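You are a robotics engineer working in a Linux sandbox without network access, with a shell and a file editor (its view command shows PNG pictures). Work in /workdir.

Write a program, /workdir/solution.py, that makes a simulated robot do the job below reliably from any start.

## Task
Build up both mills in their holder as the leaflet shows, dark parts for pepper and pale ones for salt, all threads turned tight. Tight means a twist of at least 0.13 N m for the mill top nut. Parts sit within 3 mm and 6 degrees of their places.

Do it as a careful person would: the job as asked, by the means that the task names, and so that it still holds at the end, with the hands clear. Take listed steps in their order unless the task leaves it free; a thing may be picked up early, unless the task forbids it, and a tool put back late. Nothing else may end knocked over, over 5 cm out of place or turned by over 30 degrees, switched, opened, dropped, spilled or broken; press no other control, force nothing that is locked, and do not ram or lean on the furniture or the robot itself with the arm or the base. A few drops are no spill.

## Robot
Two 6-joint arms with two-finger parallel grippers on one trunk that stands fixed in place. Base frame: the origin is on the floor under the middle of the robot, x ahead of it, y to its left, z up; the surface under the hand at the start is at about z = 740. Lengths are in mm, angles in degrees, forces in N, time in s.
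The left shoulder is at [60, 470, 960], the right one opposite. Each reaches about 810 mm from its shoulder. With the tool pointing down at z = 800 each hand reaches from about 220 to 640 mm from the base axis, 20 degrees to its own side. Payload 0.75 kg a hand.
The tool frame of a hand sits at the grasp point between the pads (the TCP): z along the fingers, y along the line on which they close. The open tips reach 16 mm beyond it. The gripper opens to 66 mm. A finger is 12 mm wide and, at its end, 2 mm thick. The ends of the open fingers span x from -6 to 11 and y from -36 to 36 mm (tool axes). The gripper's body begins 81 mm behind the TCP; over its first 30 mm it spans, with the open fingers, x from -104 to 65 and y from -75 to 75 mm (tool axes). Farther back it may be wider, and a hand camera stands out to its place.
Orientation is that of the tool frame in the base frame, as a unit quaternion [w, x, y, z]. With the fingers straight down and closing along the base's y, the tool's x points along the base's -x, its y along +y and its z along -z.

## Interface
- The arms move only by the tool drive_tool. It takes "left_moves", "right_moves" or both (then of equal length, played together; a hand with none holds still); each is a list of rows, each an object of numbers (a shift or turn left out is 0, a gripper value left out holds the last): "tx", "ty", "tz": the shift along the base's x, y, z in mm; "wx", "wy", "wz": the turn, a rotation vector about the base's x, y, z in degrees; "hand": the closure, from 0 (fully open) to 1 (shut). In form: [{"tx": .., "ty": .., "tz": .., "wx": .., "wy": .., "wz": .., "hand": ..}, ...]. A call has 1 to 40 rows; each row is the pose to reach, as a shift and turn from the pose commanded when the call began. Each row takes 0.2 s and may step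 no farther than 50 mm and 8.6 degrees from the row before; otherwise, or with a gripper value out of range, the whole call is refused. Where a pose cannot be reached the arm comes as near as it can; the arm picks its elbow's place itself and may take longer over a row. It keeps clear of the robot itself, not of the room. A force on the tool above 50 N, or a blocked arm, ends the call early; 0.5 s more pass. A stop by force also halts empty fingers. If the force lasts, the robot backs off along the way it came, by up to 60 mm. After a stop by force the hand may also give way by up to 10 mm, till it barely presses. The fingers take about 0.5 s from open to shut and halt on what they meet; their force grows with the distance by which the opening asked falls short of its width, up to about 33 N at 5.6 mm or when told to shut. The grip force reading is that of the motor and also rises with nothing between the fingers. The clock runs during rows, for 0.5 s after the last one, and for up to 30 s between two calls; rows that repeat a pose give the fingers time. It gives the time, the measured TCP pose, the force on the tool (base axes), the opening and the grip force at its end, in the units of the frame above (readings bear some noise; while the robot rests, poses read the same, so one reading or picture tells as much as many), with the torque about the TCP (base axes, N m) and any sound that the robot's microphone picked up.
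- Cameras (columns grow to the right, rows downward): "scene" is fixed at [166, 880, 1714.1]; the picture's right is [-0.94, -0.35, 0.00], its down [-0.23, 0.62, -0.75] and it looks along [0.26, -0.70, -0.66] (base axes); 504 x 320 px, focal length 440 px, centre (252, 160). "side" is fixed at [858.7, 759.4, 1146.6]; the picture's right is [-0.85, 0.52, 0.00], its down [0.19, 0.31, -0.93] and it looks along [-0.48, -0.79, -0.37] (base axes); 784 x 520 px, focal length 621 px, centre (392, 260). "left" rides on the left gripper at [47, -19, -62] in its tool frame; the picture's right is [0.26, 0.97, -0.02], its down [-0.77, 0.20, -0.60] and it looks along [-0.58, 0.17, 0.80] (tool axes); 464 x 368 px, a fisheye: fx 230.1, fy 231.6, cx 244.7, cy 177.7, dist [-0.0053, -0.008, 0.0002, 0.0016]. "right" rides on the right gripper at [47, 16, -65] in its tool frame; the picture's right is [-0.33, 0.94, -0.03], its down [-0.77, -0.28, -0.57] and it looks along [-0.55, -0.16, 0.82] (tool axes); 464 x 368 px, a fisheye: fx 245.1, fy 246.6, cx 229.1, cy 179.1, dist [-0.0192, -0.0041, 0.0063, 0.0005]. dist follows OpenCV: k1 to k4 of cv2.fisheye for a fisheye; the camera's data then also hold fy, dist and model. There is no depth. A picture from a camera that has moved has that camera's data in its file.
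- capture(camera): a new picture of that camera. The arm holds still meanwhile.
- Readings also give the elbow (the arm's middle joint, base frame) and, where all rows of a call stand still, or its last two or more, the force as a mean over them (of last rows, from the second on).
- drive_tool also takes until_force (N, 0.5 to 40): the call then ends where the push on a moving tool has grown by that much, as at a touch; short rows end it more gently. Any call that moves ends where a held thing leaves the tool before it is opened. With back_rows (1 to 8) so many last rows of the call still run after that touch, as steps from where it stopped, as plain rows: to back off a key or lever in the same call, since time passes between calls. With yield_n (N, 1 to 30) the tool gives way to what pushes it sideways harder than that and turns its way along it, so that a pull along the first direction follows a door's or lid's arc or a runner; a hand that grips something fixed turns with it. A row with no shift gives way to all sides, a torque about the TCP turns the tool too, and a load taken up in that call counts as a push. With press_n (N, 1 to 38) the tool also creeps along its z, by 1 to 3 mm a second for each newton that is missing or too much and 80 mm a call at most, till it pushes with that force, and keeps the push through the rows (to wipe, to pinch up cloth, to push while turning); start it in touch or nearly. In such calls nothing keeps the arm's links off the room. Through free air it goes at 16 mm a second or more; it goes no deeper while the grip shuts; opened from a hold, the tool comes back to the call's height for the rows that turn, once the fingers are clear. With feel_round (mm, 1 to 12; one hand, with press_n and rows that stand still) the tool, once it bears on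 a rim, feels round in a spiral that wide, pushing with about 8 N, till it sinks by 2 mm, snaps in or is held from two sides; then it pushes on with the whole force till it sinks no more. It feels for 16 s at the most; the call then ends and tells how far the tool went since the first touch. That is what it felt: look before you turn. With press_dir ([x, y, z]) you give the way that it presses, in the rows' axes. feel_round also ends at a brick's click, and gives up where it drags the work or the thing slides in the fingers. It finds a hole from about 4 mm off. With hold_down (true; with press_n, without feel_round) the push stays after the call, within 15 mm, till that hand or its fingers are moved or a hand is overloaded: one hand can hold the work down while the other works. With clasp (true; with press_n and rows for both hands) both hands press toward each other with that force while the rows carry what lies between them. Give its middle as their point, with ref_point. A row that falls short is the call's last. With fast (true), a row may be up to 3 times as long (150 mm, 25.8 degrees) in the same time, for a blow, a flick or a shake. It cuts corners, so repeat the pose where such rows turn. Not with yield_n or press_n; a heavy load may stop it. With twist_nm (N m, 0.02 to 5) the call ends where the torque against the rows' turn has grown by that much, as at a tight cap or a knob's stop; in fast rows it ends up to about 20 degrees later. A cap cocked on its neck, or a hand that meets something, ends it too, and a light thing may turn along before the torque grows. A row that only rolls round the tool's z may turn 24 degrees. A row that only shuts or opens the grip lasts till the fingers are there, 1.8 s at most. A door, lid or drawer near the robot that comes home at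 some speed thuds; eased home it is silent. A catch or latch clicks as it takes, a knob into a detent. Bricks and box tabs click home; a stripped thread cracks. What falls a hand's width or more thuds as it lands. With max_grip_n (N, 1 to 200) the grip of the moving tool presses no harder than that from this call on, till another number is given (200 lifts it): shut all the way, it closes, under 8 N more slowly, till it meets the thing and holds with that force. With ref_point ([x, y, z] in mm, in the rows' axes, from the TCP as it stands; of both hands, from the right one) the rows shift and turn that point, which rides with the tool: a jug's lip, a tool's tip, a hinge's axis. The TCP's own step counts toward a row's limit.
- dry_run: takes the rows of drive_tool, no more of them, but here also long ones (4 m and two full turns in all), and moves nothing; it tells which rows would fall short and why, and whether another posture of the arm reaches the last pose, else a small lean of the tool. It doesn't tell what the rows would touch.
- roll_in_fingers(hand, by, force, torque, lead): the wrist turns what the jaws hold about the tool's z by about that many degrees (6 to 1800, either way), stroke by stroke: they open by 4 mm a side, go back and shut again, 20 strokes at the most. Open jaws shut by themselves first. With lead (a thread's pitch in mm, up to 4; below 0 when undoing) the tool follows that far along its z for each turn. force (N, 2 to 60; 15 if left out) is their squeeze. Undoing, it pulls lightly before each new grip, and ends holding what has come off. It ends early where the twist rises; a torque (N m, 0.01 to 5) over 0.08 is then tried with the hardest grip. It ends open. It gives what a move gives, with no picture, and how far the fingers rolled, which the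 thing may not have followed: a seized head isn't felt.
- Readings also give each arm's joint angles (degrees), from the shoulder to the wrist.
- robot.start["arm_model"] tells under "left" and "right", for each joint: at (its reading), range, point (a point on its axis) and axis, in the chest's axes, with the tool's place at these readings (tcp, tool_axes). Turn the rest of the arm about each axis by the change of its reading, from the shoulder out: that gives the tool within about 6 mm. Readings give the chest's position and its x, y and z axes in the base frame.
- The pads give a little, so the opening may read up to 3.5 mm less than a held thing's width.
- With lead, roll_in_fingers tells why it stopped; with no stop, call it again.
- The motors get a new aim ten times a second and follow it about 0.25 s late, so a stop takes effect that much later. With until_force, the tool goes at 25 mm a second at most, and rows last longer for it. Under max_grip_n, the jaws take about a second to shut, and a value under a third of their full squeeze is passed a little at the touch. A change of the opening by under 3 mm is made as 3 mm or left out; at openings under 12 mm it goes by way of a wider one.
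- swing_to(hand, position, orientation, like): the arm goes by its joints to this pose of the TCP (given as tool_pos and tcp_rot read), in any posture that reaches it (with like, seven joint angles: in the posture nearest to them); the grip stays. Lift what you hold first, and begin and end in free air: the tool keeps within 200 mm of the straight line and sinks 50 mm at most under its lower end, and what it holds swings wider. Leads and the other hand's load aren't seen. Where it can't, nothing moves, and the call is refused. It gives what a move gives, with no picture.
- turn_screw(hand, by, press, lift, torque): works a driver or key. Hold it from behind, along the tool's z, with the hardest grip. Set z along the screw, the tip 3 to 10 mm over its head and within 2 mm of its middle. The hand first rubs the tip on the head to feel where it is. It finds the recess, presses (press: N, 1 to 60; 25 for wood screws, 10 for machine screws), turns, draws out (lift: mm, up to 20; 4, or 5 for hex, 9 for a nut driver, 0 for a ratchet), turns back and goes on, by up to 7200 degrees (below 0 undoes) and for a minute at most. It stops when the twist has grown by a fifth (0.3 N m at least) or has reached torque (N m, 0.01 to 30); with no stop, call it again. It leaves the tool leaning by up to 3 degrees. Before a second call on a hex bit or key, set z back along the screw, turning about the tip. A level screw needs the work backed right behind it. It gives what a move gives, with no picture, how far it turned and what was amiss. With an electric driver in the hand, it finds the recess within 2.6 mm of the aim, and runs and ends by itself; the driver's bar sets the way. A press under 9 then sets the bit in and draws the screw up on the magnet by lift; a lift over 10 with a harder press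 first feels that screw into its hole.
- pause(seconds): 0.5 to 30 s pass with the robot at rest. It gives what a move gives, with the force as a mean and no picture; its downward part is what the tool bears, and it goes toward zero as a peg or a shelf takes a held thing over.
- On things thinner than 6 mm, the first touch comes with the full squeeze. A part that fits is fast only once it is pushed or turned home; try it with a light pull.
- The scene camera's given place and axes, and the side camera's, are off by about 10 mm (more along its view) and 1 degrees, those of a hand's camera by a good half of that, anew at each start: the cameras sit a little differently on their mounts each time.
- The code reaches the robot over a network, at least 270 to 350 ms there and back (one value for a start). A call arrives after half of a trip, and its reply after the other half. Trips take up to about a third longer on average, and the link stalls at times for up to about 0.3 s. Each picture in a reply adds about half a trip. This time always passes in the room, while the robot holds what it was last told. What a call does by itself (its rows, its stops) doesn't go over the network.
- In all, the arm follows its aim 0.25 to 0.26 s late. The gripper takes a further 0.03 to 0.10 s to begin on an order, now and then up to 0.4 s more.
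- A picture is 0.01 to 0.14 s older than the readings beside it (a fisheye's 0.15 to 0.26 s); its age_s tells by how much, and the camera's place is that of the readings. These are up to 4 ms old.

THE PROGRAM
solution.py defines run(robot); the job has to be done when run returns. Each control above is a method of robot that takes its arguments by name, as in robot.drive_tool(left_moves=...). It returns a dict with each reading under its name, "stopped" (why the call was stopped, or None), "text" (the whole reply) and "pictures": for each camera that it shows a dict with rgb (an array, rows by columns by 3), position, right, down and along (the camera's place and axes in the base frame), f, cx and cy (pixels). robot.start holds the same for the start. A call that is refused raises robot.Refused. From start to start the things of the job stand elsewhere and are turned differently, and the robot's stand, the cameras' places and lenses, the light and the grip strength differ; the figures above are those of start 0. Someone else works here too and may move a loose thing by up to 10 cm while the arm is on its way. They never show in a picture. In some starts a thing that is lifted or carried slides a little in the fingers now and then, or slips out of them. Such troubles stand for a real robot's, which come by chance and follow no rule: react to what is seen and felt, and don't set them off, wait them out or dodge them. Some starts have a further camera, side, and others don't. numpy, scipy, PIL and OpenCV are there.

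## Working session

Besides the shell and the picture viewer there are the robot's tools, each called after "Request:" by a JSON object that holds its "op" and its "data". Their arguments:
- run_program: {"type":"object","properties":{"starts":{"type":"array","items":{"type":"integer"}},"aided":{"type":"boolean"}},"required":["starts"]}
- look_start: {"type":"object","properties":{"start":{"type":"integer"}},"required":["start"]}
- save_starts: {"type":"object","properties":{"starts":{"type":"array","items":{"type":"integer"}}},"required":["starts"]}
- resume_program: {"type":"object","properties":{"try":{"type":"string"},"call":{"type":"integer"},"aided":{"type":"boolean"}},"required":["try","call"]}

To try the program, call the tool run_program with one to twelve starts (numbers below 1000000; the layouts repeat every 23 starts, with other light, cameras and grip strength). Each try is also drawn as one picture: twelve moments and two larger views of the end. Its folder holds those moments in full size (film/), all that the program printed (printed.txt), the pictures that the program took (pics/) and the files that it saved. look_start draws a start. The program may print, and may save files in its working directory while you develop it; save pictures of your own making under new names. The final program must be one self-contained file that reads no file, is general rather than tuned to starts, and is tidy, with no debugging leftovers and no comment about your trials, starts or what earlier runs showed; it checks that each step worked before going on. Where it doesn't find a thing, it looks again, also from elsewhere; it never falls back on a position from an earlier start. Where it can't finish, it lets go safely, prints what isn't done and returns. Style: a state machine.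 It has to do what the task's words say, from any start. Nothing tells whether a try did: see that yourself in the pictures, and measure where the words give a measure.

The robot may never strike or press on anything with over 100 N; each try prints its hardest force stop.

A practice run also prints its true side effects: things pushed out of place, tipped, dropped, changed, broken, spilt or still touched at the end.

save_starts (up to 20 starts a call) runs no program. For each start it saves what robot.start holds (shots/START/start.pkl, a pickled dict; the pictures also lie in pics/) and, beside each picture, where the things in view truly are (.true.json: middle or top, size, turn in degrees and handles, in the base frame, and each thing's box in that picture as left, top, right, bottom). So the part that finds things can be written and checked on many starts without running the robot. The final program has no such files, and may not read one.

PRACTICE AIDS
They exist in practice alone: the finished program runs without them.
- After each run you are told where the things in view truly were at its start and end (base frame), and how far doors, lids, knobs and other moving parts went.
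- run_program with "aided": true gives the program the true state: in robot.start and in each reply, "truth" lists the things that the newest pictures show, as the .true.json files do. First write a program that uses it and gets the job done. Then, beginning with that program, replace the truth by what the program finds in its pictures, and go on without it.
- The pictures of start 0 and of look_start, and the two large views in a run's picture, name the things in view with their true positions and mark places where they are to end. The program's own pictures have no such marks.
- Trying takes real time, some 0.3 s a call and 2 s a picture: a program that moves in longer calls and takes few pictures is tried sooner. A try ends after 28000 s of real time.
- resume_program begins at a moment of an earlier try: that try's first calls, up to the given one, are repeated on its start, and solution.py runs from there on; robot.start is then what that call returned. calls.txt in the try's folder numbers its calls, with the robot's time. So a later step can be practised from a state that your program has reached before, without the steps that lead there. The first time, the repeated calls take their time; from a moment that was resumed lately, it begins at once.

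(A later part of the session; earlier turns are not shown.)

```bash
cd /workdir && ls && ls src tools data runs && wc -l src/*.py && cat src/a_geometry.py src/b_view.py
```

```text
data
pics
runs
shots
solution.py
src
start0
tools
view
data:
0.pkl
1.pkl
10.pkl
13.pkl
16.pkl
17.pkl
19.pkl
2.pkl
3.pkl
5.pkl
7.pkl
8.pkl
found0.pkl
found1.pkl
found10.pkl
found13.pkl
found16.pkl
found17.pkl
found19.pkl
found2.pkl
found3.pkl
found5.pkl
found7.pkl
found8.pkl
true0.pkl
true1.pkl
true10.pkl
true13.pkl
true16.pkl
true17.pkl
true19.pkl
true2.pkl
true3.pkl
true5.pkl
true7.pkl
true8.pkl

runs:
002_start1
004_start0
005_start2
005_start5
006_start5
007_start5
008_start5
009_start5
010_start5
011_start5
012_start0
012_start1
012_start10
012_start13
012_start16
012_start17
012_start19
012_start2
012_start3
012_start5
012_start7
012_start8
013_start5

src:
a_geometry.py
b_view.py
c_calibrate.py
d_shapes.py
e_find.py
f_arm.py

tools:
build.sh
cal2.py
cal3.py
common.py
design.py
devstate.py
err2.py
errmodel.py
exp_base.py
exp_run.py
fake.py
geo.py
klt.py
lib.py
mont.py
pl2.py
plot.py
prep.py
prof.py
prof2.py
sfm.py
t_find.py
tags.py
  122 src/a_geometry.py
   95 src/b_view.py
   75 src/c_calibrate.py
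  220 src/d_shapes.py
  138 src/e_find.py
   69 src/f_arm.py
  719 total
import copy
import itertools

import cv2
import numpy as np
from scipy.spatial.transform import Rotation

X, Y, Z = np.eye(3)
STEPS = ("shaft", "ring", "spring", "body", "guide", "head", "nut")
SHADED = ("shaft", "ring", "body", "head")
MILLS = ("pepper", "salt")
TABLE = 740.0  # nominal height; the true one is measured


# ---------------------------------------------------------------- geometry

def norm(v):
    return np.linalg.norm(v, axis=-1)


def unit(v):
    return v / (norm(v)[..., None] + 1e-12)


def turn(vector):
    """Rotation matrix of a rotation vector in degrees."""
    return cv2.Rodrigues(np.radians(np.asarray(vector, float)))[0]


def turn_vector(matrix):
    return np.degrees(Rotation.from_matrix(matrix).as_rotvec())


def angle(a, b):
    return np.degrees(np.arccos(np.clip(unit(a) @ unit(b), -1, 1)))


def turn_onto(a, b):
    """The smallest rotation that takes direction a to direction b."""
    axis = np.cross(a, b)
    return turn(angle(a, b) * (unit(axis) if norm(axis) > 1e-8 else X))


def wrap(degrees, period=360):
    return (degrees + period / 2) % period - period / 2


def bearing(v):
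    return np.degrees(np.arctan2(v[..., 1], v[..., 0]))


def heading(degrees):
    a = np.radians(degrees)
    return np.stack([np.cos(a), np.sin(a), 0 * a], -1)


def attitude(azimuth, pitch, roll=0):
    """Tool axes: fingers down, then pitched toward the azimuth, then rolled."""
    return turn(azimuth * Z) @ turn((180 - pitch) * Y) @ turn(roll * Z)


def sample(image, uv):
    """Bilinear lookup of an array of pixel positions, however it is shaped."""
    flat = np.ascontiguousarray(uv, np.float32).reshape(-1, 2)
    rows = np.pad(flat, ((0, 256 - len(flat) % 256), (0, 0))).reshape(-1, 256, 2)
    out = cv2.remap(image, rows, None, cv2.INTER_LINEAR)
    return out.reshape((-1,) + image.shape[2:])[:len(flat)].reshape(uv.shape[:-1] + image.shape[2:])


# -------------------------------------------------------------- kinematics

class Chain:
    """One arm's six joints, with the errors of their readings and of the camera's mount."""
    UPPER, FORE, HAND, BEND = 305.85, 300.0, 200.0, 11.225
    LOW = np.array([-170, -100, 20, -168, 14, -168])
    HIGH = np.array([170, 66, 172, 168, 120, 168])

    def __init__(self, side):
        self.side = side
        self.sign = 1 if side == "right" else -1
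        self.shoulder = np.array([60, -470 * self.sign, 960.0])
        self.errors = np.zeros(15)

    def forward(self, q):
        """The tool's pose as the robot reads it."""
        base = turn(self.sign * q[0] * Z)
        fore = base @ turn((q[1] + q[2]) * Y)
        axes = fore @ turn(self.sign * q[3] * Z) @ turn(q[4] * Y) @ turn(self.sign * q[5] * Z)
        upper = base @ turn((q[1] + self.BEND) * Y)
        return self.shoulder + self.UPPER * upper[:, 2] + self.FORE * fore[:, 2] + self.HAND * axes[:, 2], axes

    def inverse(self, point, axes):
        """Joint angles for a pose as the robot reads it; out of reach, the elbow is straight."""
        wrist = point - self.HAND * axes[:, 2] - self.shoulder
        elbow = np.arccos(min(1, (wrist @ wrist - self.UPPER ** 2 - self.FORE ** 2) / (2 * self.UPPER * self.FORE)))
        lean = (np.arctan2(norm(wrist[:2]), wrist[2])
                - np.arctan2(self.FORE * np.sin(elbow), self.UPPER + self.FORE * np.cos(elbow)))
        q1, q2 = np.degrees(lean) - self.BEND, np.degrees(elbow) + self.BEND
        m = (turn(bearing(wrist) * Z) @ turn((q1 + q2) * Y)).T @ axes
        return np.array([self.sign * bearing(wrist), q1, q2, self.sign * bearing(m[:, 2]),
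                         angle(m[2], Z), self.sign * bearing(m[2] * [-1, 1, 1])])

    def pose(self, q):
        """Where the tool truly is at these readings."""
        point, axes = self.forward(q + self.errors[:6])
        return point + self.errors[6:9], axes

    def solve(self, point, axes):
        """The readings at which the tool truly has this pose."""
        return self.inverse(point - self.errors[6:9], axes) - self.errors[:6]

    def slack(self, q):
        """Degrees left to the nearest joint limit or singular posture."""
        return min((q - self.LOW).min(), (self.HIGH - q).min())

    def between(self, start, end, step, degrees):
        """Joint angles from start (left out) to end, with the tool's steps kept this small."""
        poses = [self.forward(q) for q in np.linspace(start, end, 7)]
        need = max(max(norm(a[0] - b[0]) / step, norm(turn_vector(a[1] @ b[1].T)) / degrees)
                   for a, b in zip(poses, poses[1:]))
        count = int(max(6 * need, abs(end - start).max() / 12)) + 1
        return list(np.linspace(start, end, count + 1)[1:])


# ---------------------------------------------------------------- pictures

# Corners of a finger in the tool frame: x, inner and outer y (from the pad), z.
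FINGER = np.array([(-1, 0, 5, 15.5), (7, 0, 5, 15.5), (24, 8, 18, -42), (-21, 5, 24, -50),
                   (29, 8, 26, -48), (31, 6, 19, -58), (23, 3, 21, -80), (-14, 5, 20, -80)])


class View:
    """A fisheye picture, with its camera's pose."""

    def __init__(self, picture, chain, mount, gap):
        self.rgb = np.asarray(picture["rgb"], np.uint8)
        self.focal = np.array([picture["f"], picture["fy"]])
        self.middle = np.array([picture["cx"], picture["cy"]]) - 0.5
        self.lens = np.r_[np.asarray(picture["dist"])[::-1], 1]
        self.chain, self.mount, self.gap = chain, mount, gap
        axes = camera_axes(picture) @ mount[1].T
        self.q = chain.inverse(picture["position"] - axes @ mount[0], axes)
        self.place()
        self.clear = self.clear_pixels()
        self.wood = np.zeros(3)
        self.wood = self.wood_colour()
        dx, dy = (cv2.Scharr(self.tones(), -1, i, 1 - i, scale=1 / 32) for i in (1, 0))
        self.tensor = np.stack([(dx * dx).mean(2), (dx * dy).mean(2), (dy * dy).mean(2)], -1)

    def tones(self):
        return cv2.GaussianBlur(np.sqrt(self.rgb + np.float32(20)) * 20, (0, 0), 0.6)

    def place(self):
        """Take up the arm's present calibration."""
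        self.tool, self.tool_axes = self.chain.pose(self.q)
        self.eye = self.tool + self.tool_axes @ (self.mount[0] + self.chain.errors[12:])
        self.axes = self.tool_axes @ turn(self.chain.errors[9:12]) @ self.mount[1]

    def project(self, points):
        local = (points - self.eye) @ self.axes
        off = np.hypot(local[..., 0], local[..., 1]) + 1e-9
        theta = np.minimum(np.arctan2(off, local[..., 2]), 1.6)
        return self.middle + self.focal * local[..., :2] * (theta * np.polyval(self.lens, theta ** 2) / off)[..., None]

    def clear_pixels(self):
        """Mask of the pixels that the lens covers and the fingers don't."""
        mask = np.zeros(self.rgb.shape[:2], np.uint8)
        cv2.circle(mask, tuple(self.middle.round().astype(int)), int(self.focal[0] * 1.01), 1, -1)
        for side, piece in itertools.product((-1, 1), (FINGER[:4], FINGER[2:])):
            corners = np.array([(x, side * (self.gap / 2 + y), z) for x, *faces, z in piece for y in faces])
            local = (self.tool + corners @ self.tool_axes.T - self.eye) @ self.axes
            toward = turn_onto(Z, unit(unit(local).mean(0)))
            flat = local @ toward
            hull = cv2.convexHull((flat[:, :2] / np.maximum(flat[:, 2:], 0.1)).astype(np.float32), returnPoints=False)
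            ring = local[hull[:, 0]]
            outline = np.linspace(ring, np.roll(ring, -1, 0), 8, axis=1).reshape(-1, 3)
            cv2.fillPoly(mask, [self.project(self.eye + outline @ self.axes.T).round().astype(np.int32)], 0)
        return cv2.erode(mask, np.ones((7, 7)), borderValue=0)

    def colours(self, uv):
        """Lightness, warmth and greenness at these pixels, each against the table's wood."""
        r, g, b = np.moveaxis(np.log(sample(cv2.blur(self.rgb, (2, 2)), uv + 0.5) + np.float32(12)), -1, 0)
        return np.stack([(r + g + b) / 3, r - b, g - (r + b) / 2], -1) - self.wood

    def wood_colour(self):
        points = floor_grid(TABLE, 10)[2:52, 6:-8]
        points = points[self.sees(points)]
        if len(points) < 20:
            return np.array([5.2, 0.4, 0])
        seen = self.colours(self.project(points))
        seen = seen[seen[:, 0] >= np.percentile(seen[:, 0], 80) - 0.4]
        return np.median(seen[seen[:, 1] >= np.percentile(seen[:, 1], 90) - 0.15], 0)

    def sees(self, points):
        return sample(self.clear, self.project(points)) > 0

    def edge_strength(self, uv, normal):
        """Contrast across the normal, less the contrast along the edge."""
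        xx, xy, yy = np.moveaxis(sample(self.tensor, uv), -1, 0)
        nx, ny = normal[..., 0], normal[..., 1]
        across = np.maximum(xx * nx * nx + 2 * xy * nx * ny + yy * ny * ny, 0)
        return np.sqrt(across), np.sqrt(np.maximum(xx + yy - across, 0))


def camera_axes(picture):
    u, _, v = np.linalg.svd(np.array([picture["right"], picture["down"], picture["along"]], float).T)
    return u @ v


def read_pose(reply, side):
    w, x, y, z = reply[side + "_tcp_rot"]
    return np.array(reply[side + "_tool_pos"], float), Rotation.from_quat([x, y, z, w]).as_matrix()


def read_mount(reply, picture, side):
    point, axes = read_pose(reply, side)
    return (picture["position"] - point) @ axes, axes.T @ camera_axes(picture)
```

```bash
cd /workdir && cat src/c_calibrate.py src/d_shapes.py
```

```text
# -------------------------------------------------------- self-calibration

def floor_grid(height, pitch):
    """Points over the work area at one height, rows along x and columns along y."""
    x, y = np.arange(180, 860, pitch), np.arange(-660, 600, pitch)
    return np.stack(np.broadcast_arrays(x[:, None], y, height), -1)


def table_features(view, table):
    """Features of the picture laid flat on the table: places, rays in the camera's axes, descriptors."""
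    points = floor_grid(table, 1.25)
    uv = view.project(points)
    mask = sample(view.clear, uv) * (norm(points - view.eye) < 2 * (view.eye[2] - table)).astype(np.float32)
    grey = sample(np.log(view.rgb @ np.float32([0.2, 0.35, 0.45]) + 10), uv)
    grey -= cv2.GaussianBlur(grey * mask, (0, 0), 10) / (cv2.GaussianBlur(mask, (0, 0), 10) + 1e-4)
    grey = np.uint8(np.clip(128 + 33 * np.arcsinh(grey / 0.03) * mask, 0, 255))
    sift = cv2.SIFT_create(1200, contrastThreshold=0.02, edgeThreshold=8, enable_precise_upscale=True)
    found = sift.detect(grey, cv2.erode(np.uint8(mask), np.ones((9, 9))))
    found, descriptors = sift.compute(grey, [cv2.KeyPoint(*k.pt, k.size, 0, 0, k.octave)
                                             for k in {k.pt: k for k in found}.values() if k.size < 10])
    if len(found) < 2:
        return None
    places = points[0, 0] + 1.25 * np.array([(k.pt[1], k.pt[0], 0) for k in found])
    return places, unit(places - view.eye) @ view.axes, descriptors


def match_features(features):
    pairs, rays = [], []
    for (i, a), (j, b) in itertools.combinations([f for f in enumerate(features) if f[1]], 2):
        distance = (a[2] ** 2).sum(1)[:, None] + (b[2] ** 2).sum(1) - 2 * a[2] @ b[2].T
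        best, (first, second) = distance.argmin(1), np.partition(distance, 1, axis=1)[:, :2].T
        good = ((first < 0.5 * second) & (first < 5e4) & (distance.argmin(0)[best] == np.arange(len(best)))
                & (norm(a[0] - b[0][best]) < 130))
        if good.sum() >= 8:
            pairs += [(i, j)] * good.sum()
            rays.append(np.stack([a[1][good], b[1][best[good]]], 1))
    return np.array(pairs), np.concatenate(rays or [np.zeros((0, 2, 3))])


def calibrate(chains, views, table):
    """Find the joints' and cameras' errors and the table's height from points seen in several views.

    Returns the height and how many matches agree with the result.
    """
    pairs, rays = match_features([table_features(view, table) for view in views])
    if len(pairs) < 200:
        return table, 0
    spread = np.r_[np.tile([1, 1, 1, 2, 2, 3, 6, 6, 6, 0.5, 0.5, 0.5, 6, 6, 6], 2), 1e4]

    def misfit(x):
        """For each match, in pixels: how far its rays miss each other, and the table."""
        chains[0].errors, chains[1].errors = x[:15], x[15:30]
        for view in views:
            view.place()
        eyes = np.array([view.eye for view in views])[pairs]
        a, b = np.einsum("nkij,nkj->kni", np.array([view.axes for view in views])[pairs], rays)
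        base = eyes[:, 1] - eyes[:, 0]
        miss = (np.cross(a, b) * base).sum(1) / np.hypot(norm(np.cross(a, base)), norm(np.cross(b, base)))
        landed = eyes[:, 0] + a * ((x[30] - eyes[:, 0, 2]) / a[:, 2])[:, None]
        rise = (unit(landed - eyes[:, 1]) * unit(np.cross(np.cross(b, base), b))).sum(1)
        return 240 * np.stack([miss, 0.7 * rise])

    x = np.r_[chains[0].errors, chains[1].errors, table]
    for scale in (30, 12, 5, 2, 1, 0.6, 0.5):
        now = misfit(x)
        slope = np.stack([(misfit(x + step) - now) * 100 for step in np.eye(31) / 100], -1)
        flat, change = slope.reshape(-1, 31), np.zeros(31)
        for _ in range(8):
            weight = np.cumprod(1 / (1 + ((now + slope @ change) / (2 * scale)) ** 2) ** 2, 0).ravel() / scale ** 2 / 10
            change = -np.linalg.solve(flat.T * weight @ flat + np.diag(spread ** -2.0),
                                      flat.T @ (weight * now.ravel()) + x / spread ** 2)
        x = x + change
    return x[30], int((abs(misfit(x)) < 1).all(0).sum())


# ------------------------------------------------------------------ shapes

class Turned:
    """A solid of revolution, from its half section: (radius, height) up the outside, then down the bore."""

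    def __init__(self, *section):
        self.section = np.array(section, float)
        self.radius, self.height = self.section.max(0)
        self.section[:, 1] -= self.height / 2
        self.sides = np.roll(self.section, -1, 0) - self.section
        self.normals = unit(self.sides)[:, ::-1] * [1, -1]
        self.sharp = (self.normals * np.roll(self.normals, 1, 0)).sum(1) < 0.8
        solid = np.zeros((int(self.height * 8), int(self.radius * 8)), np.uint8)
        cv2.fillPoly(solid, [np.int32(np.array(section) * 8)], 1)
        self.solid = cv2.erode(solid, np.ones((4, 4)))
        i, share = spread_over(np.ceil(norm(self.sides) / 3).astype(int) * (self.normals[:, 0] > -0.1))
        at = self.section[i] + share[:, None] * self.sides[i]
        i, share = spread_over(np.ceil(at[:, 0] * 1.5).astype(int))
        self.skin = heading(360 * share) * at[i, :1] + Z * at[i, 1:]

    def depth(self, axis):
        """How far it reaches below its middle when its axis points this way."""
        return (self.section @ [norm(axis[:2]), -axis[2]]).max()

    def contour(self, eye, spacing):
        """Points and tangents of the outline and rims that show from the eye, all in the solid's frame."""
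        toward, far = bearing(eye), np.hypot(eye[0], eye[1]) + 1e-6
        (r, z), (nr, nz) = self.section.T, self.normals.T
        count = np.ceil(2 * np.pi * r / spacing).astype(int)
        i, share = spread_over(count)
        facing = [nr[k] * (far * np.cos(2 * np.pi * share) - r[i]) + nz[k] * (eye[2] - z[i]) > 0 for k in (i, i - 1)]
        shows = np.where(self.sharp[i], facing[0] | facing[1], facing[0] != facing[1])
        i, out = i[shows], heading(toward + 360 * share[shows])
        points, tangents = [out * r[i, None] + Z * z[i, None]], [out[:, [1, 0, 2]] * [-1, 1, 0]]
        graze = (r - nz * (eye[2] - z) / (nr + 1e-9)) / far
        i, share = spread_over(np.round(norm(self.sides) / spacing).astype(int) * ((abs(graze) < 1) & (nr > 0)))
        at = self.section[i] + share[:, None] * self.sides[i]
        for way in (-1, 1):
            out = heading(toward + way * np.degrees(np.arccos(graze[i])))
            points.append(out * at[:, :1] + Z * at[:, 1:])
            tangents.append(unit(out * self.sides[i, :1] + Z * self.sides[i, 1:]))
        points, tangents = np.concatenate(points), np.concatenate(tangents)
        shows = ~self.hides(points, eye)
        return points[shows], tangents[shows]

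    def hides(self, points, eye):
        way = unit(eye - points)
        reach = np.hypot(self.radius, self.height / 2)
        nearest = -(points * way).sum(1)
        along = np.linspace(np.maximum(nearest - reach, 1), np.maximum(nearest + reach, 1), 24, axis=1)
        ray = points[:, None] + way[:, None] * along[..., None]
        return sample(self.solid, 8 * np.stack([norm(ray[..., :2]), ray[..., 2] + self.height / 2], -1)).any(1)


def spread_over(counts):
    """For so many even samples on each item: the item's number and the share of the way along it."""
    item = np.repeat(np.arange(len(counts)), counts)
    return item, (np.arange(len(item)) - (np.cumsum(counts) - counts)[item] + 0.5) / counts[item]


class HolderShape:
    """The plate with its two cups and their hex sockets; the frame's origin is under the plate."""
    radius, height = 111, 28.6
    SEATS = {"pepper": np.array([-52.5, 5.5, 12.5]), "salt": np.array([52.5, 5.5, 12.5])}
    CUP = Turned((30.2, 0), (30.2, 16.1), (26.3, 16.1), (25.2, 7), (0, 7), (0, 0))
    PLATE = np.array([(100, 47.6, 12), (-100, 47.6, 12), (-100, -47.6, 12), (100, -47.6, 12)])
    SOCKET = 11.4 * heading(np.arange(30, 360, 60)) + 7 * Z

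    def contour(self, eye, spacing):
        pieces = []
        for corners in [self.PLATE] + [seat + self.SOCKET for seat in self.SEATS.values()]:
            sides = np.roll(corners, -1, 0) - corners
            i, share = spread_over(np.ceil(norm(sides) / spacing).astype(int))
            pieces.append((corners[i] + share[:, None] * sides[i], unit(sides[i])))
        for seat in self.SEATS.values():
            points, tangents = self.CUP.contour(eye - seat - 8.05 * Z, spacing)
            pieces.append((points + seat + 8.05 * Z, tangents))
        points, tangents = np.concatenate(pieces, 1)
        shows = ~self.hides(points, eye)
        return points[shows], tangents[shows]

    def hides(self, points, eye):
        return np.any([self.CUP.hides(points - seat - 8.05 * Z, eye - seat - 8.05 * Z)
                       for seat in self.SEATS.values()], 0)


SHAPES = {
    "holder": HolderShape(),
    "shaft": Turned((0, 0), (10, 0), (10, 7), (12, 7), (6.3, 22), (2.5, 22), (2.5, 150.9), (0, 150.9)),
    "ring": Turned((16.5, 0), (16.5, 13), (16, 15.2), (8.8, 15.2), (14.2, 0)),
    "spring": Turned((5.5, 0), (5.5, 26.5), (4, 26.5), (4, 0)),
    "body": Turned((23.7, 0), (23.9, 22), (21, 45), (21, 60), (23.8, 85), (23.4, 100),
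                   (19.5, 100), (19.2, 94), (14.1, 94), (14.1, 20), (17.3, 16), (17.9, 0)),
    "guide": Turned((17.8, 0.3), (17.8, 4.7), (8.2, 4.7), (8.2, 14), (7.4, 16.2), (3.1, 16.2), (3.1, 1.6), (4.6, 0)),
    "head": Turned((22.8, 0), (23.4, 7), (23.4, 16), (23, 22), (20.4, 29.2), (3.3, 34.3), (3.3, 18), (9, 13), (9.3, 0)),
    "nut": Turned((6.5, 0), (11.9, 5), (11.9, 12.5), (9.5, 16.7), (7.2, 17.6), (0, 17.6), (0, 10), (2.5, 10),
                  (2.5, 1.5), (4, 0)),
    "post": Turned((0, 0), (6, 0), (6, 230), (0, 230)),
}
DRUMS = {"shaft": [(12, 22), (2.5, 150.9)], "guide": [(17.8, 4.7), (8.2, 16.2)]}


def outside(excess):
    """Distance from a box, given how far a point lies beyond each pair of its faces."""
    return norm(np.maximum(excess, 0)) + np.minimum(excess.max(-1), 0)


class Thing:
    """Something that was seen: its middle, its axes and how well the pictures bear it out."""

    def __init__(self, kind, middle, axes, scale):
        self.kind, self.shape, self.scale = kind, SHAPES[kind], scale
        self.middle, self.axes = np.array(middle, float), axes
        self.shade, self.margin = None, 0.0
        self.buried = 13 if kind == "shaft" else -np.inf

    @property
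    def axis(self):
        return self.axes[:, 2]

    @property
    def tilt(self):
        return angle(self.axis, Z)

    @property
    def floor(self):
        return self.middle[2] - self.scale * self.shape.depth(self.axis)

    def at(self, height):
        """The point of its axis that lies so far over its base."""
        return self.world((height - self.shape.height / 2) * Z)

    def distance(self, points):
        """How far points are from its outside; below zero within."""
        local = self.local(points)
        if self.kind == "holder":
            parts = [outside(abs(local - 6 * Z) - [100, 47.6, 6.5])]
            drums = [(local - seat, 30.2, 16.1) for seat in self.shape.SEATS.values()]
        else:
            parts, local = [], local + self.shape.height / 2 * Z
            drums = [(local, *drum) for drum in DRUMS.get(self.kind, [(self.shape.radius, self.shape.height)])]
        parts += [outside(np.stack([norm(p[..., :2]) - r, abs(p[..., 2] - h / 2) - h / 2], -1)) for p, r, h in drums]
        return self.scale * np.min(parts, 0)

    def moved(self, point, axes):
        """A copy, taken from the frame with this pose into the frame around it."""
        other = copy.copy(self)
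        other.middle, other.axes = point + axes @ self.middle, axes @ self.axes
        return other

    def local(self, points):
        return (points - self.middle) @ self.axes / self.scale

    def world(self, points):
        return self.middle + self.scale * points @ self.axes.T

    def colour(self, views):
        """The median colour of its skin in the views, against the table's wood; of a shaft, that of its cone."""
        skin = self.shape.skin
        if self.kind == "shaft":
            skin = skin[(abs(skin[:, 2] + 57) < 4) & (norm(skin[:, :2]) > 4)]
        seen = [np.zeros((1, 3))]
        for view in views:
            points = self.world(skin[~self.shape.hides(skin, self.local(view.eye))])
            seen.append(view.colours(view.project(points[view.sees(points)])))
        return np.median(np.concatenate(seen), 0)

    def edges(self, view, spacing, others=()):
        """Its edges in a view: points, pixels, normals, and how the edges shift as the points move."""
        points, tangents = self.shape.contour(self.local(view.eye), spacing * norm(view.eye - self.middle) / 240)
        points, tangents = self.world(points), tangents @ self.axes.T
        shows = view.sees(points) & (self.local(points)[:, 2] > self.buried - self.shape.height / 2)
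        for other in others:
            shows &= ~other.shape.hides(other.local(points), other.local(view.eye))
        points, tangents = points[shows], tangents[shows]
        across = unit(np.cross(points - view.eye, tangents))
        uv, ahead, aside = view.project(np.stack([points, points + 0.1 * tangents, points + 0.1 * across]))
        normal = unit(ahead - uv)[:, ::-1] * [1, -1]
        return points, uv, normal, across * 10 * ((aside - uv) * normal).sum(1)[:, None]


def edge_peaks(view, uv, normal, reach):
    """Edges on either side of expected ones: their offsets in pixels and their weights from 0 to 1."""
    steps = np.arange(-reach - 1, reach + 2)
    across, along = view.edge_strength(uv[:, None] + steps[:, None] * normal[:, None], normal[:, None])
    before, here, after = across[:, :-2], across[:, 1:-1], across[:, 2:]
    offset = steps[1:-1] + np.clip(0.5 * (after - before) / np.maximum(2 * here - before - after, 1e-3), -0.5, 0.5)
    strength = np.maximum(here - 1.5 * along[:, 1:-1], 0) ** 2 * (here > before) * (here >= after)
    return offset, strength / (strength + 9)


def fit(thing, views, shift=10.0, tilt=10.0, stretch=0.0, spin=0.0, blurs=(4, 2, 1, 0.6), others=()):
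    """Move the thing till its edges lie on those in the views.

    shift (mm), tilt and spin (degrees) and stretch tell how far it may be expected to be off.
    """
    spread = np.r_[np.ones(3) * shift, np.radians([tilt, tilt, spin]), stretch] + 1e-6
    total = np.zeros(7)
    for blur in blurs:
        rows, peaks = [], []
        for view in views:
            points, uv, normal, gain = thing.edges(view, max(2, blur), others)
            arm = points - thing.middle
            rows.append(np.c_[gain, np.cross(arm, gain) @ thing.axes, (arm * gain).sum(1)])
            peaks.append(edge_peaks(view, uv, normal, max(5, int(2.5 * blur + 1))))
        slope, (offset, weight) = np.concatenate(rows), np.concatenate(peaks, 1)
        change = np.zeros(7)
        for _ in range(8):
            near = weight * np.exp(-0.5 * ((offset - (slope @ change)[:, None]) / blur) ** 2)
            share = near / (near.sum(1, keepdims=True) + 0.3) / blur ** 2 / 6
            information = slope.T * share.sum(1) @ slope + np.diag(spread ** -2.0)
            change = np.linalg.solve(information, slope.T @ (share * offset).sum(1) - total / spread ** 2)
        total += change
        thing.middle = thing.middle + change[:3]
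        thing.axes = thing.axes @ turn(np.degrees(change[3:6]))
        thing.scale *= 1 + change[6]
    thing.margin = (near.sum() - weight.mean(1).sum() * 2.5 * blur) / (len(near) + 10)
    return thing
```

```bash
cd /workdir && cat src/e_find.py src/f_arm.py tools/lib.py tools/build.sh tools/devstate.py tools/t_find.py
```

```text
# ---------------------------------------------------------- finding things

class EdgeVolume:
    """The views' edges averaged on a stack of levels: only at its true height does an edge stay sharp."""
    PITCH, RISE, LEVELS = 1.5, 3.0, 44

    def __init__(self, views, table):
        self.table, self.points = table, floor_grid(table, self.PITCH)
        size = self.points.shape[1::-1]
        total = np.zeros((self.LEVELS,) + size[::-1] + (4,), np.float32)
        for view in views:
            high = view.eye[2] - table
            half = int(1.4 * high / self.PITCH)
            rays = np.dstack([*np.indices((2 * half + 1,) * 2) - half, np.full((2 * half + 1,) * 2, -high / self.PITCH)])
            uv = view.project(view.eye + rays)
            flat = sample(view.tones(), uv)
            slope = cv2.Scharr(flat, -1, 0, 1, scale=1 / 32) + 1j * cv2.Scharr(flat, -1, 1, 0, scale=1 / 32)
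            edge = -(slope ** 2).mean(2) / ((abs(slope) ** 2).mean(2) + 25)
            upright = (edge * np.exp(-2j * np.radians(bearing(rays)))).real
            weight = sample(view.clear, uv) * np.clip(-5 * unit(rays)[..., 2] - 2.9, 0, 1)
            layers = np.float32(np.dstack([edge.real, edge.imag, upright, np.ones_like(upright)]) * weight[..., None])
            x, y, _ = (view.eye - self.points[0, 0]) / self.PITCH
            for level in range(min(self.LEVELS, int(0.7 * high / self.RISE))):
                k = 1 - level * self.RISE / high
                total[level] += cv2.warpAffine(layers, np.array([[k, 0, y - k * half], [0, k, x - k * half]]), size)
        total[..., :3] /= total[..., 3:] + 1
        self.level_edges = np.ascontiguousarray(np.moveaxis(total[..., :2], -1, 1))
        self.upright_edges = cv2.GaussianBlur(np.sort(total[12:, ..., 2], 0)[:20].mean(0), (0, 0), 1.2)

    def peaks(self, score, most):
        peak = score == cv2.dilate(score, np.ones((13, 13)))
        return np.argwhere(peak)[np.argsort(-score[peak])[:most]]

    def rods(self, most):
        return [self.points[i, j] for i, j in self.peaks(self.upright_edges, most)]

    def search(self, shape, scale, poses, most):
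        """The likeliest (middle, axes) of a shape that may lie in any of these (height, axes)."""
        rows, columns = self.points.shape[:2]
        best, which = np.zeros((rows, columns), np.float32), np.zeros((rows, columns), int)
        for number, (height, axes) in enumerate(poses):
            points, tangents = np.concatenate([shape.contour((300 * Z + 110 * heading(a)) @ axes, 4 + shape.radius / 2)
                                               for a in (0, 120, 240)], 1) @ axes.T
            cells = np.round((scale * points + height * Z) / [self.PITCH, self.PITCH, self.RISE]).astype(int)
            score = np.zeros_like(best)
            for (i, j, level), way in zip(cells, (tangents[:, 0] + 1j * tangents[:, 1]) ** 2 / len(cells)):
                cos, sin = self.level_edges[np.clip(level, 0, self.LEVELS - 1), :,
                                            max(i, 0):rows + min(i, 0), max(j, 0):columns + min(j, 0)]
                score[max(-i, 0):rows - max(i, 0), max(-j, 0):columns - max(j, 0)] += cv2.addWeighted(
                    cos, way.real, sin, way.imag, 0)
            which[score > best] = number
            best = np.maximum(best, score)
        return [(self.points[i, j] + poses[which[i, j]][0] * Z, poses[which[i, j]][1]) for i, j in self.peaks(best, most)]


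def nearest_views(views, point, most=8):
    return sorted((view for view in views if view.sees(point) and norm(view.eye - point) < 480),
                  key=lambda view: norm(view.eye - point))[:most]


def find_holder(volume, views):
    """The holder, from a pair of its cups; its size gives the size of all parts."""
    cups = [middle for middle, _ in volume.search(HolderShape.CUP, 1.01, [(20.7, np.eye(3))], 5)]
    found = []
    for pepper, salt in itertools.permutations(cups, 2):
        scale, axes = norm(salt - pepper) / 105, turn(bearing(salt - pepper) * Z)
        holder = Thing("holder", (pepper + salt) / 2 - axes @ [0, 5.5, 20.7], axes, scale)
        near = nearest_views(views, holder.middle, 14)
        if 0.9 < scale < 1.12 and near:
            found.append(fit(holder, near, 3, 0, stretch=0.02, spin=2))
    return max((holder for holder in found if holder.margin > 0.15), key=lambda holder: holder.margin, default=None)


# The edge margin that a well seen part of each kind has.
TYPICAL = {"shaft": 0.28, "ring": 0.33, "spring": 0.22, "body": 0.24, "guide": 0.3, "head": 0.42, "nut": 0.36}


def judge(thing, views, table):
    """How sure a fitted part is, about 1 at best; it also gets its shade."""
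    light, warm, green = thing.colour(views)
    if thing.kind in SHADED:
        thing.shade = "salt" if light > {"ring": -0.06, "head": -0.38}.get(thing.kind, -0.3) else "pepper"
    sure = thing.margin / TYPICAL[thing.kind] * min(1, 0.4 + 0.15 * len(views))
    if (warm + green > -0.04) != (thing.kind == "guide") and thing.kind not in ("body", "head"):
        sure *= 0.4
    if thing.kind == "shaft":
        longer = thing.moved(45 * thing.axis, np.eye(3))
        longer.buried = 112
        sure -= 2 * max(0, fit(longer, views, 0, 0, blurs=(0.6,)).margin)
    afloat = max(0, abs(thing.floor - table - 4) - (12 if thing.tilt > 40 else 6.5))
    return sure - 0.1 * afloat - 0.004 * max(0, thing.middle[0] - 720) - 0.1 * (thing.tilt > 40)


def candidates(volume, views, kind, scale, fallen):
    """Fitted guesses at parts of one kind, standing or else lying any way."""
    shape = SHAPES[kind]
    ways = [np.eye(3)]
    if fallen:
        tilts = {"shaft": [94], "body": [72, 90, 108], "guide": [20, 128], "head": [20, 90, 165]}.get(kind, [20, 90])
        ways = [turn(tilt * heading(a)) for tilt in tilts for a in np.arange(0, 360, min(30, 500 / shape.height))]
        ways.append(turn(180 * X))
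    if kind == "shaft" and not fallen:
        guesses = [(foot + (base + 75.5) * scale * Z, ways[0]) for foot in volume.rods(12) for base in (0, 7.7)]
    else:
        poses = [(scale * shape.depth(axes[:, 2]) + base, axes) for axes in ways for base in (0, 4, 8)]
        guesses = volume.search(shape, scale, poses, 25 if shape.radius < 12 else 12)
    if fallen:
        guesses += [(middle, axes @ turn(180 * X)) for middle, axes in guesses]
    for middle, axes in guesses:
        near = nearest_views(views, middle)
        if len(near) > 1:
            tilt = 12 if fallen or kind in ("ring", "guide", "head") else 3
            thing = fit(Thing(kind, middle, axes, scale), near, 4, tilt, blurs=(3, 2, 1.4, 1, 0.6))
            yield judge(thing, near, volume.table), thing


def overlap(a, b):
    return min(a.distance(b.world(b.shape.skin)).min(), a.distance(b.middle)) < -4


def find_parts(volume, views, wanted, known):
    """The parts (kind, shade) that are wanted, as far as they are seen beside the known things."""
    pool, doubtful = [], wanted
    for fallen in (False, True):
        for kind in {kind for kind, _ in doubtful}:
            pool += candidates(volume, views, kind, known[0].scale, fallen)
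        found, missing, doubtful = [], list(wanted), list(wanted)
        for sure, thing in sorted(pool, key=lambda entry: -entry[0]):
            name = thing.kind, thing.shade
            if sure > 0.3 and name in missing and not any(overlap(other, thing) for other in known + found):
                thing.sure = sure
                found.append(thing)
                missing.remove(name)
                if sure > 0.6:
                    doubtful.remove(name)
    return found


# -------------------------------------------------------------------- arms

class Trouble(Exception):
    """A step didn't work out; the state machine looks again and retries."""


class Arm:
    """Drives one arm along joint paths and keeps track of what it was last told."""

    def __init__(self, robot, side):
        self.robot, self.side, self.chain = robot, side, Chain(side)
        self.mounts = [read_mount(robot.start, robot.start["pictures"][side], side)]
        # How far each joint comes to rest from its command, after falling and after rising.
        self.lag = np.array([[0.1, 1.5, 1.0, 0.2, 0.2, 0.2], [-0.1, 0.15, 0.15, -0.2, -0.2, -0.2]])
        self.note(robot.start)
        self.command = self.q

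    def note(self, reply):
        self.reply = reply
        self.q = self.chain.inverse(*read_pose(reply, self.side))
        self.gap = reply[self.side + "_finger_gap"]
        return reply

    @property
    def pose(self):
        return self.chain.pose(self.q)

    def swing(self, q):
        """Go to joint angles by an absolute order, so that the command is known again."""
        point, axes = self.chain.forward(q)
        x, y, z, w = Rotation.from_matrix(axes).as_quat().tolist()
        self.note(self.robot.swing_to(hand=self.side, position=point.tolist(), orientation=[w, x, y, z],
                                      like=np.insert(q, 2, 0).tolist()))
        self.command = q

    def drive(self, path, gap=None, **options):
        """Command a list of joint angles, one for each row."""
        for first in range(0, len(path), 20):
            point, axes = self.chain.forward(self.command)
            rows = []
            for q in path[first:first + 20]:
                to_point, to_axes = self.chain.forward(q)
                shift = np.r_[to_point - point, turn_vector(to_axes @ axes.T)].tolist()
                rows.append(dict(zip(("tx", "ty", "tz", "wx", "wy", "wz"), shift)))
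                if gap is not None:
                    rows[-1]["hand"] = float(np.clip(1 - gap / 66, 0, 1))
            self.note(self.robot.drive_tool(**{self.side + "_moves": rows}, **options))
            self.command = q
            if self.reply["stopped"] or "out of reach" in self.reply["text"]:
                self.command = self.q
                raise Trouble(self.reply["stopped"] or self.reply["text"])

    def follow(self, waypoints, step=35, gap=None):
        """Pass through joint waypoints and come to rest on the last, allowing for friction."""
        change = waypoints[-1] - ([self.q] + list(waypoints))[-2]
        rising = (change > 0).astype(int), np.arange(6)
        path, start = [], self.command
        for end in [q - self.lag.mean(0) for q in waypoints[:-1]] + [waypoints[-1] - self.lag[rising]]:
            path += self.chain.between(start, end, step, 7.5)
            start = end
        self.drive(path + path[-1:], gap)
        free = (abs(change) > 2) & (abs(self.q - self.command - self.lag[rising]) < 0.8)
        self.lag[rising] += 0.3 * free * (self.q - self.command - self.lag[rising])

    def look(self):
        picture = self.robot.capture(camera=self.side)["pictures"][self.side]
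        return View(picture, self.chain, self.mounts[0], self.gap)
# loads the program's source parts into this namespace
import glob,pickle,sys,os,time,json
for _f in sorted(glob.glob('/workdir/src/*.py')): exec(compile(open(_f).read(),_f,'exec'))
np.set_printoptions(precision=2,suppress=True,linewidth=200)
def grid(ims,cols,out='/workdir/view/a.png'):
    h=max(i.shape[0] for i in ims); w=max(i.shape[1] for i in ims)
    ims=[np.pad(i,((0,h-i.shape[0]),(0,w-i.shape[1]),(0,0))) for i in ims]
    while len(ims)%cols: ims.append(ims[0]*0)
    cv2.imwrite(out,np.vstack([np.hstack(ims[i:i+cols]) for i in range(0,len(ims),cols)])[...,::-1])
def label(i,t):
    i=np.ascontiguousarray(i); cv2.putText(i,str(t),(3,12),0,.42,(0,0,0),3); cv2.putText(i,str(t),(3,12),0,.42,(255,255,0),1); return i
def load(s):
    log,mount,e,z,T=pickle.load(open(f'/workdir/data/{s}.pkl','rb'))
    ch={k:Chain(k) for k in('left','right')}; ch['left'].errors=e[:15]; ch['right'].errors=e[15:]
    return [View(e['pic'],ch[e['side']],mount[e['side']],66) for e in log],z,T,ch
def have(): return sorted(int(os.path.basename(f)[:-4]) for f in glob.glob('/workdir/data/[0-9]*.pkl'))
def crop(v,th,size=300,r=None,draw=True,others=(),at=None,flip=True):
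    c=v.project(th.middle if at is None else at)
    if r is None: r=1.25*np.hypot(th.shape.radius,th.shape.height/2)*240/norm(v.eye-th.middle)
    k=size/(2*r); g=np.stack(np.meshgrid(np.arange(size),np.arange(size)),-1)/k+c-r
    im=cv2.remap(v.rgb,g.astype(np.float32),None,cv2.INTER_CUBIC)
    for t in ([th] if draw is True else draw or []):
        for u in (t.edges(v,max(1,7/k),others)[1]-c+r)*k: cv2.circle(im,tuple((u*16).astype(int)),12,(0,255,0),-1,cv2.LINE_AA,4)
    return np.ascontiguousarray(im[::-1,::-1]) if flip else im
def kind_of(n): return next((k for k in('guide','shaft','spring','ring','body','head','nut','holder') if k in n),None)
def truths(s,V,z,T):
    """True things in the calibrated frame (gauge from rings, guides and heads)."""
    f=f'/workdir/data/true{s}.pkl'
    k=[u for u in T if 'holder' in u['name']][0]['size'][0]/200
    if not os.path.exists(f):
        A=[];b=[]
        for t in T:
            if kind_of(t['name']) in('ring','guide','head') and t.get('tilt',0)<3:
                th=Thing(kind_of(t['name']),t['centre'],np.eye(3),k); fit(th,[v for v in V if v.sees(th.middle) and norm(v.eye-th.middle)<420],10,0,blurs=(8,5,3,2,1,.6)); d=th.middle-t['centre']; x,y,_=t['centre']
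                if th.margin>.22: A+=[[1,0,0,-y,x],[0,1,0,x,y],[0,0,1,0,0]]; b+=list(d)
        from scipy.optimize import least_squares
        pickle.dump(least_squares(lambda g:np.array(A)@g-b,np.zeros(5),loss='soft_l1',x_scale='jac').x,open(f,'wb'))
    g=pickle.load(open(f,'rb')); out=[]
    for t in T:
        x,y,_=t['centre']; c=t['centre']+np.array([[1,0,0,-y,x],[0,1,0,x,y],[0,0,1,0,0]])@g
        if kind_of(t['name']) and not any(norm(c-o[2])<4 for o in out): out.append((kind_of(t['name']),t['name'],c,t.get('tilt',0),t['yaw']))
    return out,k
#!/bin/bash
# build.sh [extra file]: concatenates the source parts into solution.py
cat /workdir/src/*.py "$@" > /workdir/solution.py
# prints code that carries a start's calibration into an experiment
from lib import *
s=int(sys.argv[1]); V,z,T,ch=load(s); mount={v.chain.side:v.mount for v in V}; P=[]
for t in T:
    k=kind_of(t['name'])
    if k in SHAPES and k!='holder':
        th=Thing(k,t['centre'],np.eye(3),[u for u in T if 'holder' in u['name']][0]['size'][0]/200); vs=[v for v in V if v.sees(th.middle) and norm(v.eye-th.middle)<420]
        fit(th,vs,10,2,blurs=(8,4,2,1,.6)); P.append((t['name'],th.middle.round(2).tolist())); print(t['name'],t['centre'],th.middle-t['centre'],len(vs),round(th.support,2),file=sys.stderr)
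print('import pickle\nTABLE=',z,'\nPARTS=',P,'\nDEV=',{k:(ch[k].errors.tolist(),mount[k][0].tolist(),mount[k][1].tolist()) for k in ch})
print('''
np.set_printoptions(precision=2,suppress=True,linewidth=200)
LOG=[]
def dev_arms(robot):
    arms=[Arm(robot,s) for s in('left','right')]
    for a in arms:
        e,p,R=map(np.array,DEV[a.side]); a.chain.errors=e; a.mounts=[(p,R)]
        p,A=a.pose; a.swing(a.chain.solve(np.r_[p[:2],max(p[2],980)],A)); home(a)
    return arms
def go(a,p,A,**k):
    q=a.chain.solve(np.array(p,float),A); assert a.chain.slack(q)>-5,(p,q); a.follow([q],**k)
def line(a,p,A=None,**k):
    p0,A0=a.pose; A=A0 if A is None else A
    a.follow([a.chain.solve(x,A) for x in np.linspace(p0,p,int(norm(p-p0)/20)+2)[1:]],**k)
def home(a): go(a,[280,-350*a.chain.sign,1000.],attitude(30*a.chain.sign,0))
def snap(a,tag=''):
    c=a.robot.capture(camera=a.side); LOG.append(dict(side=a.side,pic=c['pictures'][a.side],gap=a.gap,tag=tag,truth=c.get('truth')))
    pickle.dump(LOG,open('log.pkl','wb')); return View(c['pictures'][a.side],a.chain,a.mounts[0],a.gap)
def part(name,x,y): return min((np.array(p) for n,p in PARTS if name in n),key=lambda p:norm(p[:2]-[x,y]))
''')
from lib import *
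for s in map(int,sys.argv[1:]):
    V,z,T,ch=load(s); TT,k=truths(s,V,z,T); t0=time.time()
    E=EdgeVolume(V,z); H=find_holder(E,V); h=[t for t in TT if t[0]=='holder'][0]
    F=find_parts(E,V,[(kk,m if kk in SHADED else None) for kk in STEPS for m in MILLS],[H]); o=[]
    for th in F:
        t=min(TT,key=lambda t:norm(t[2]-th.middle)); d=th.middle-t[2]
        if t[0]!=th.kind or norm(d)>2.5 or (th.shade and th.shade not in t[1]) or abs(th.tilt-t[3])>6 or th.sure<.45 or t[3]>40: o.append(f'\n      {th.kind} {th.shade} {th.sure:.2f} {d.round(1)} tilt {th.tilt:.0f}/{t[3]} axis {bearing(th.axis):.0f} {t[1]} {t[4]}')
    print(s,len(F),'H',(H.world(14.3*Z)-h[2]).round(1),round(wrap(bearing(H.axes[:,0])-h[4]),1),round(H.scale-k,3),round(H.margin,2),'t',round(time.time()-t0),*o); del E
    pickle.dump([(t.kind,t.middle,t.axes,t.scale,t.shade) for t in [H]+F],open(f'/workdir/data/found{s}.pkl','wb'))
```

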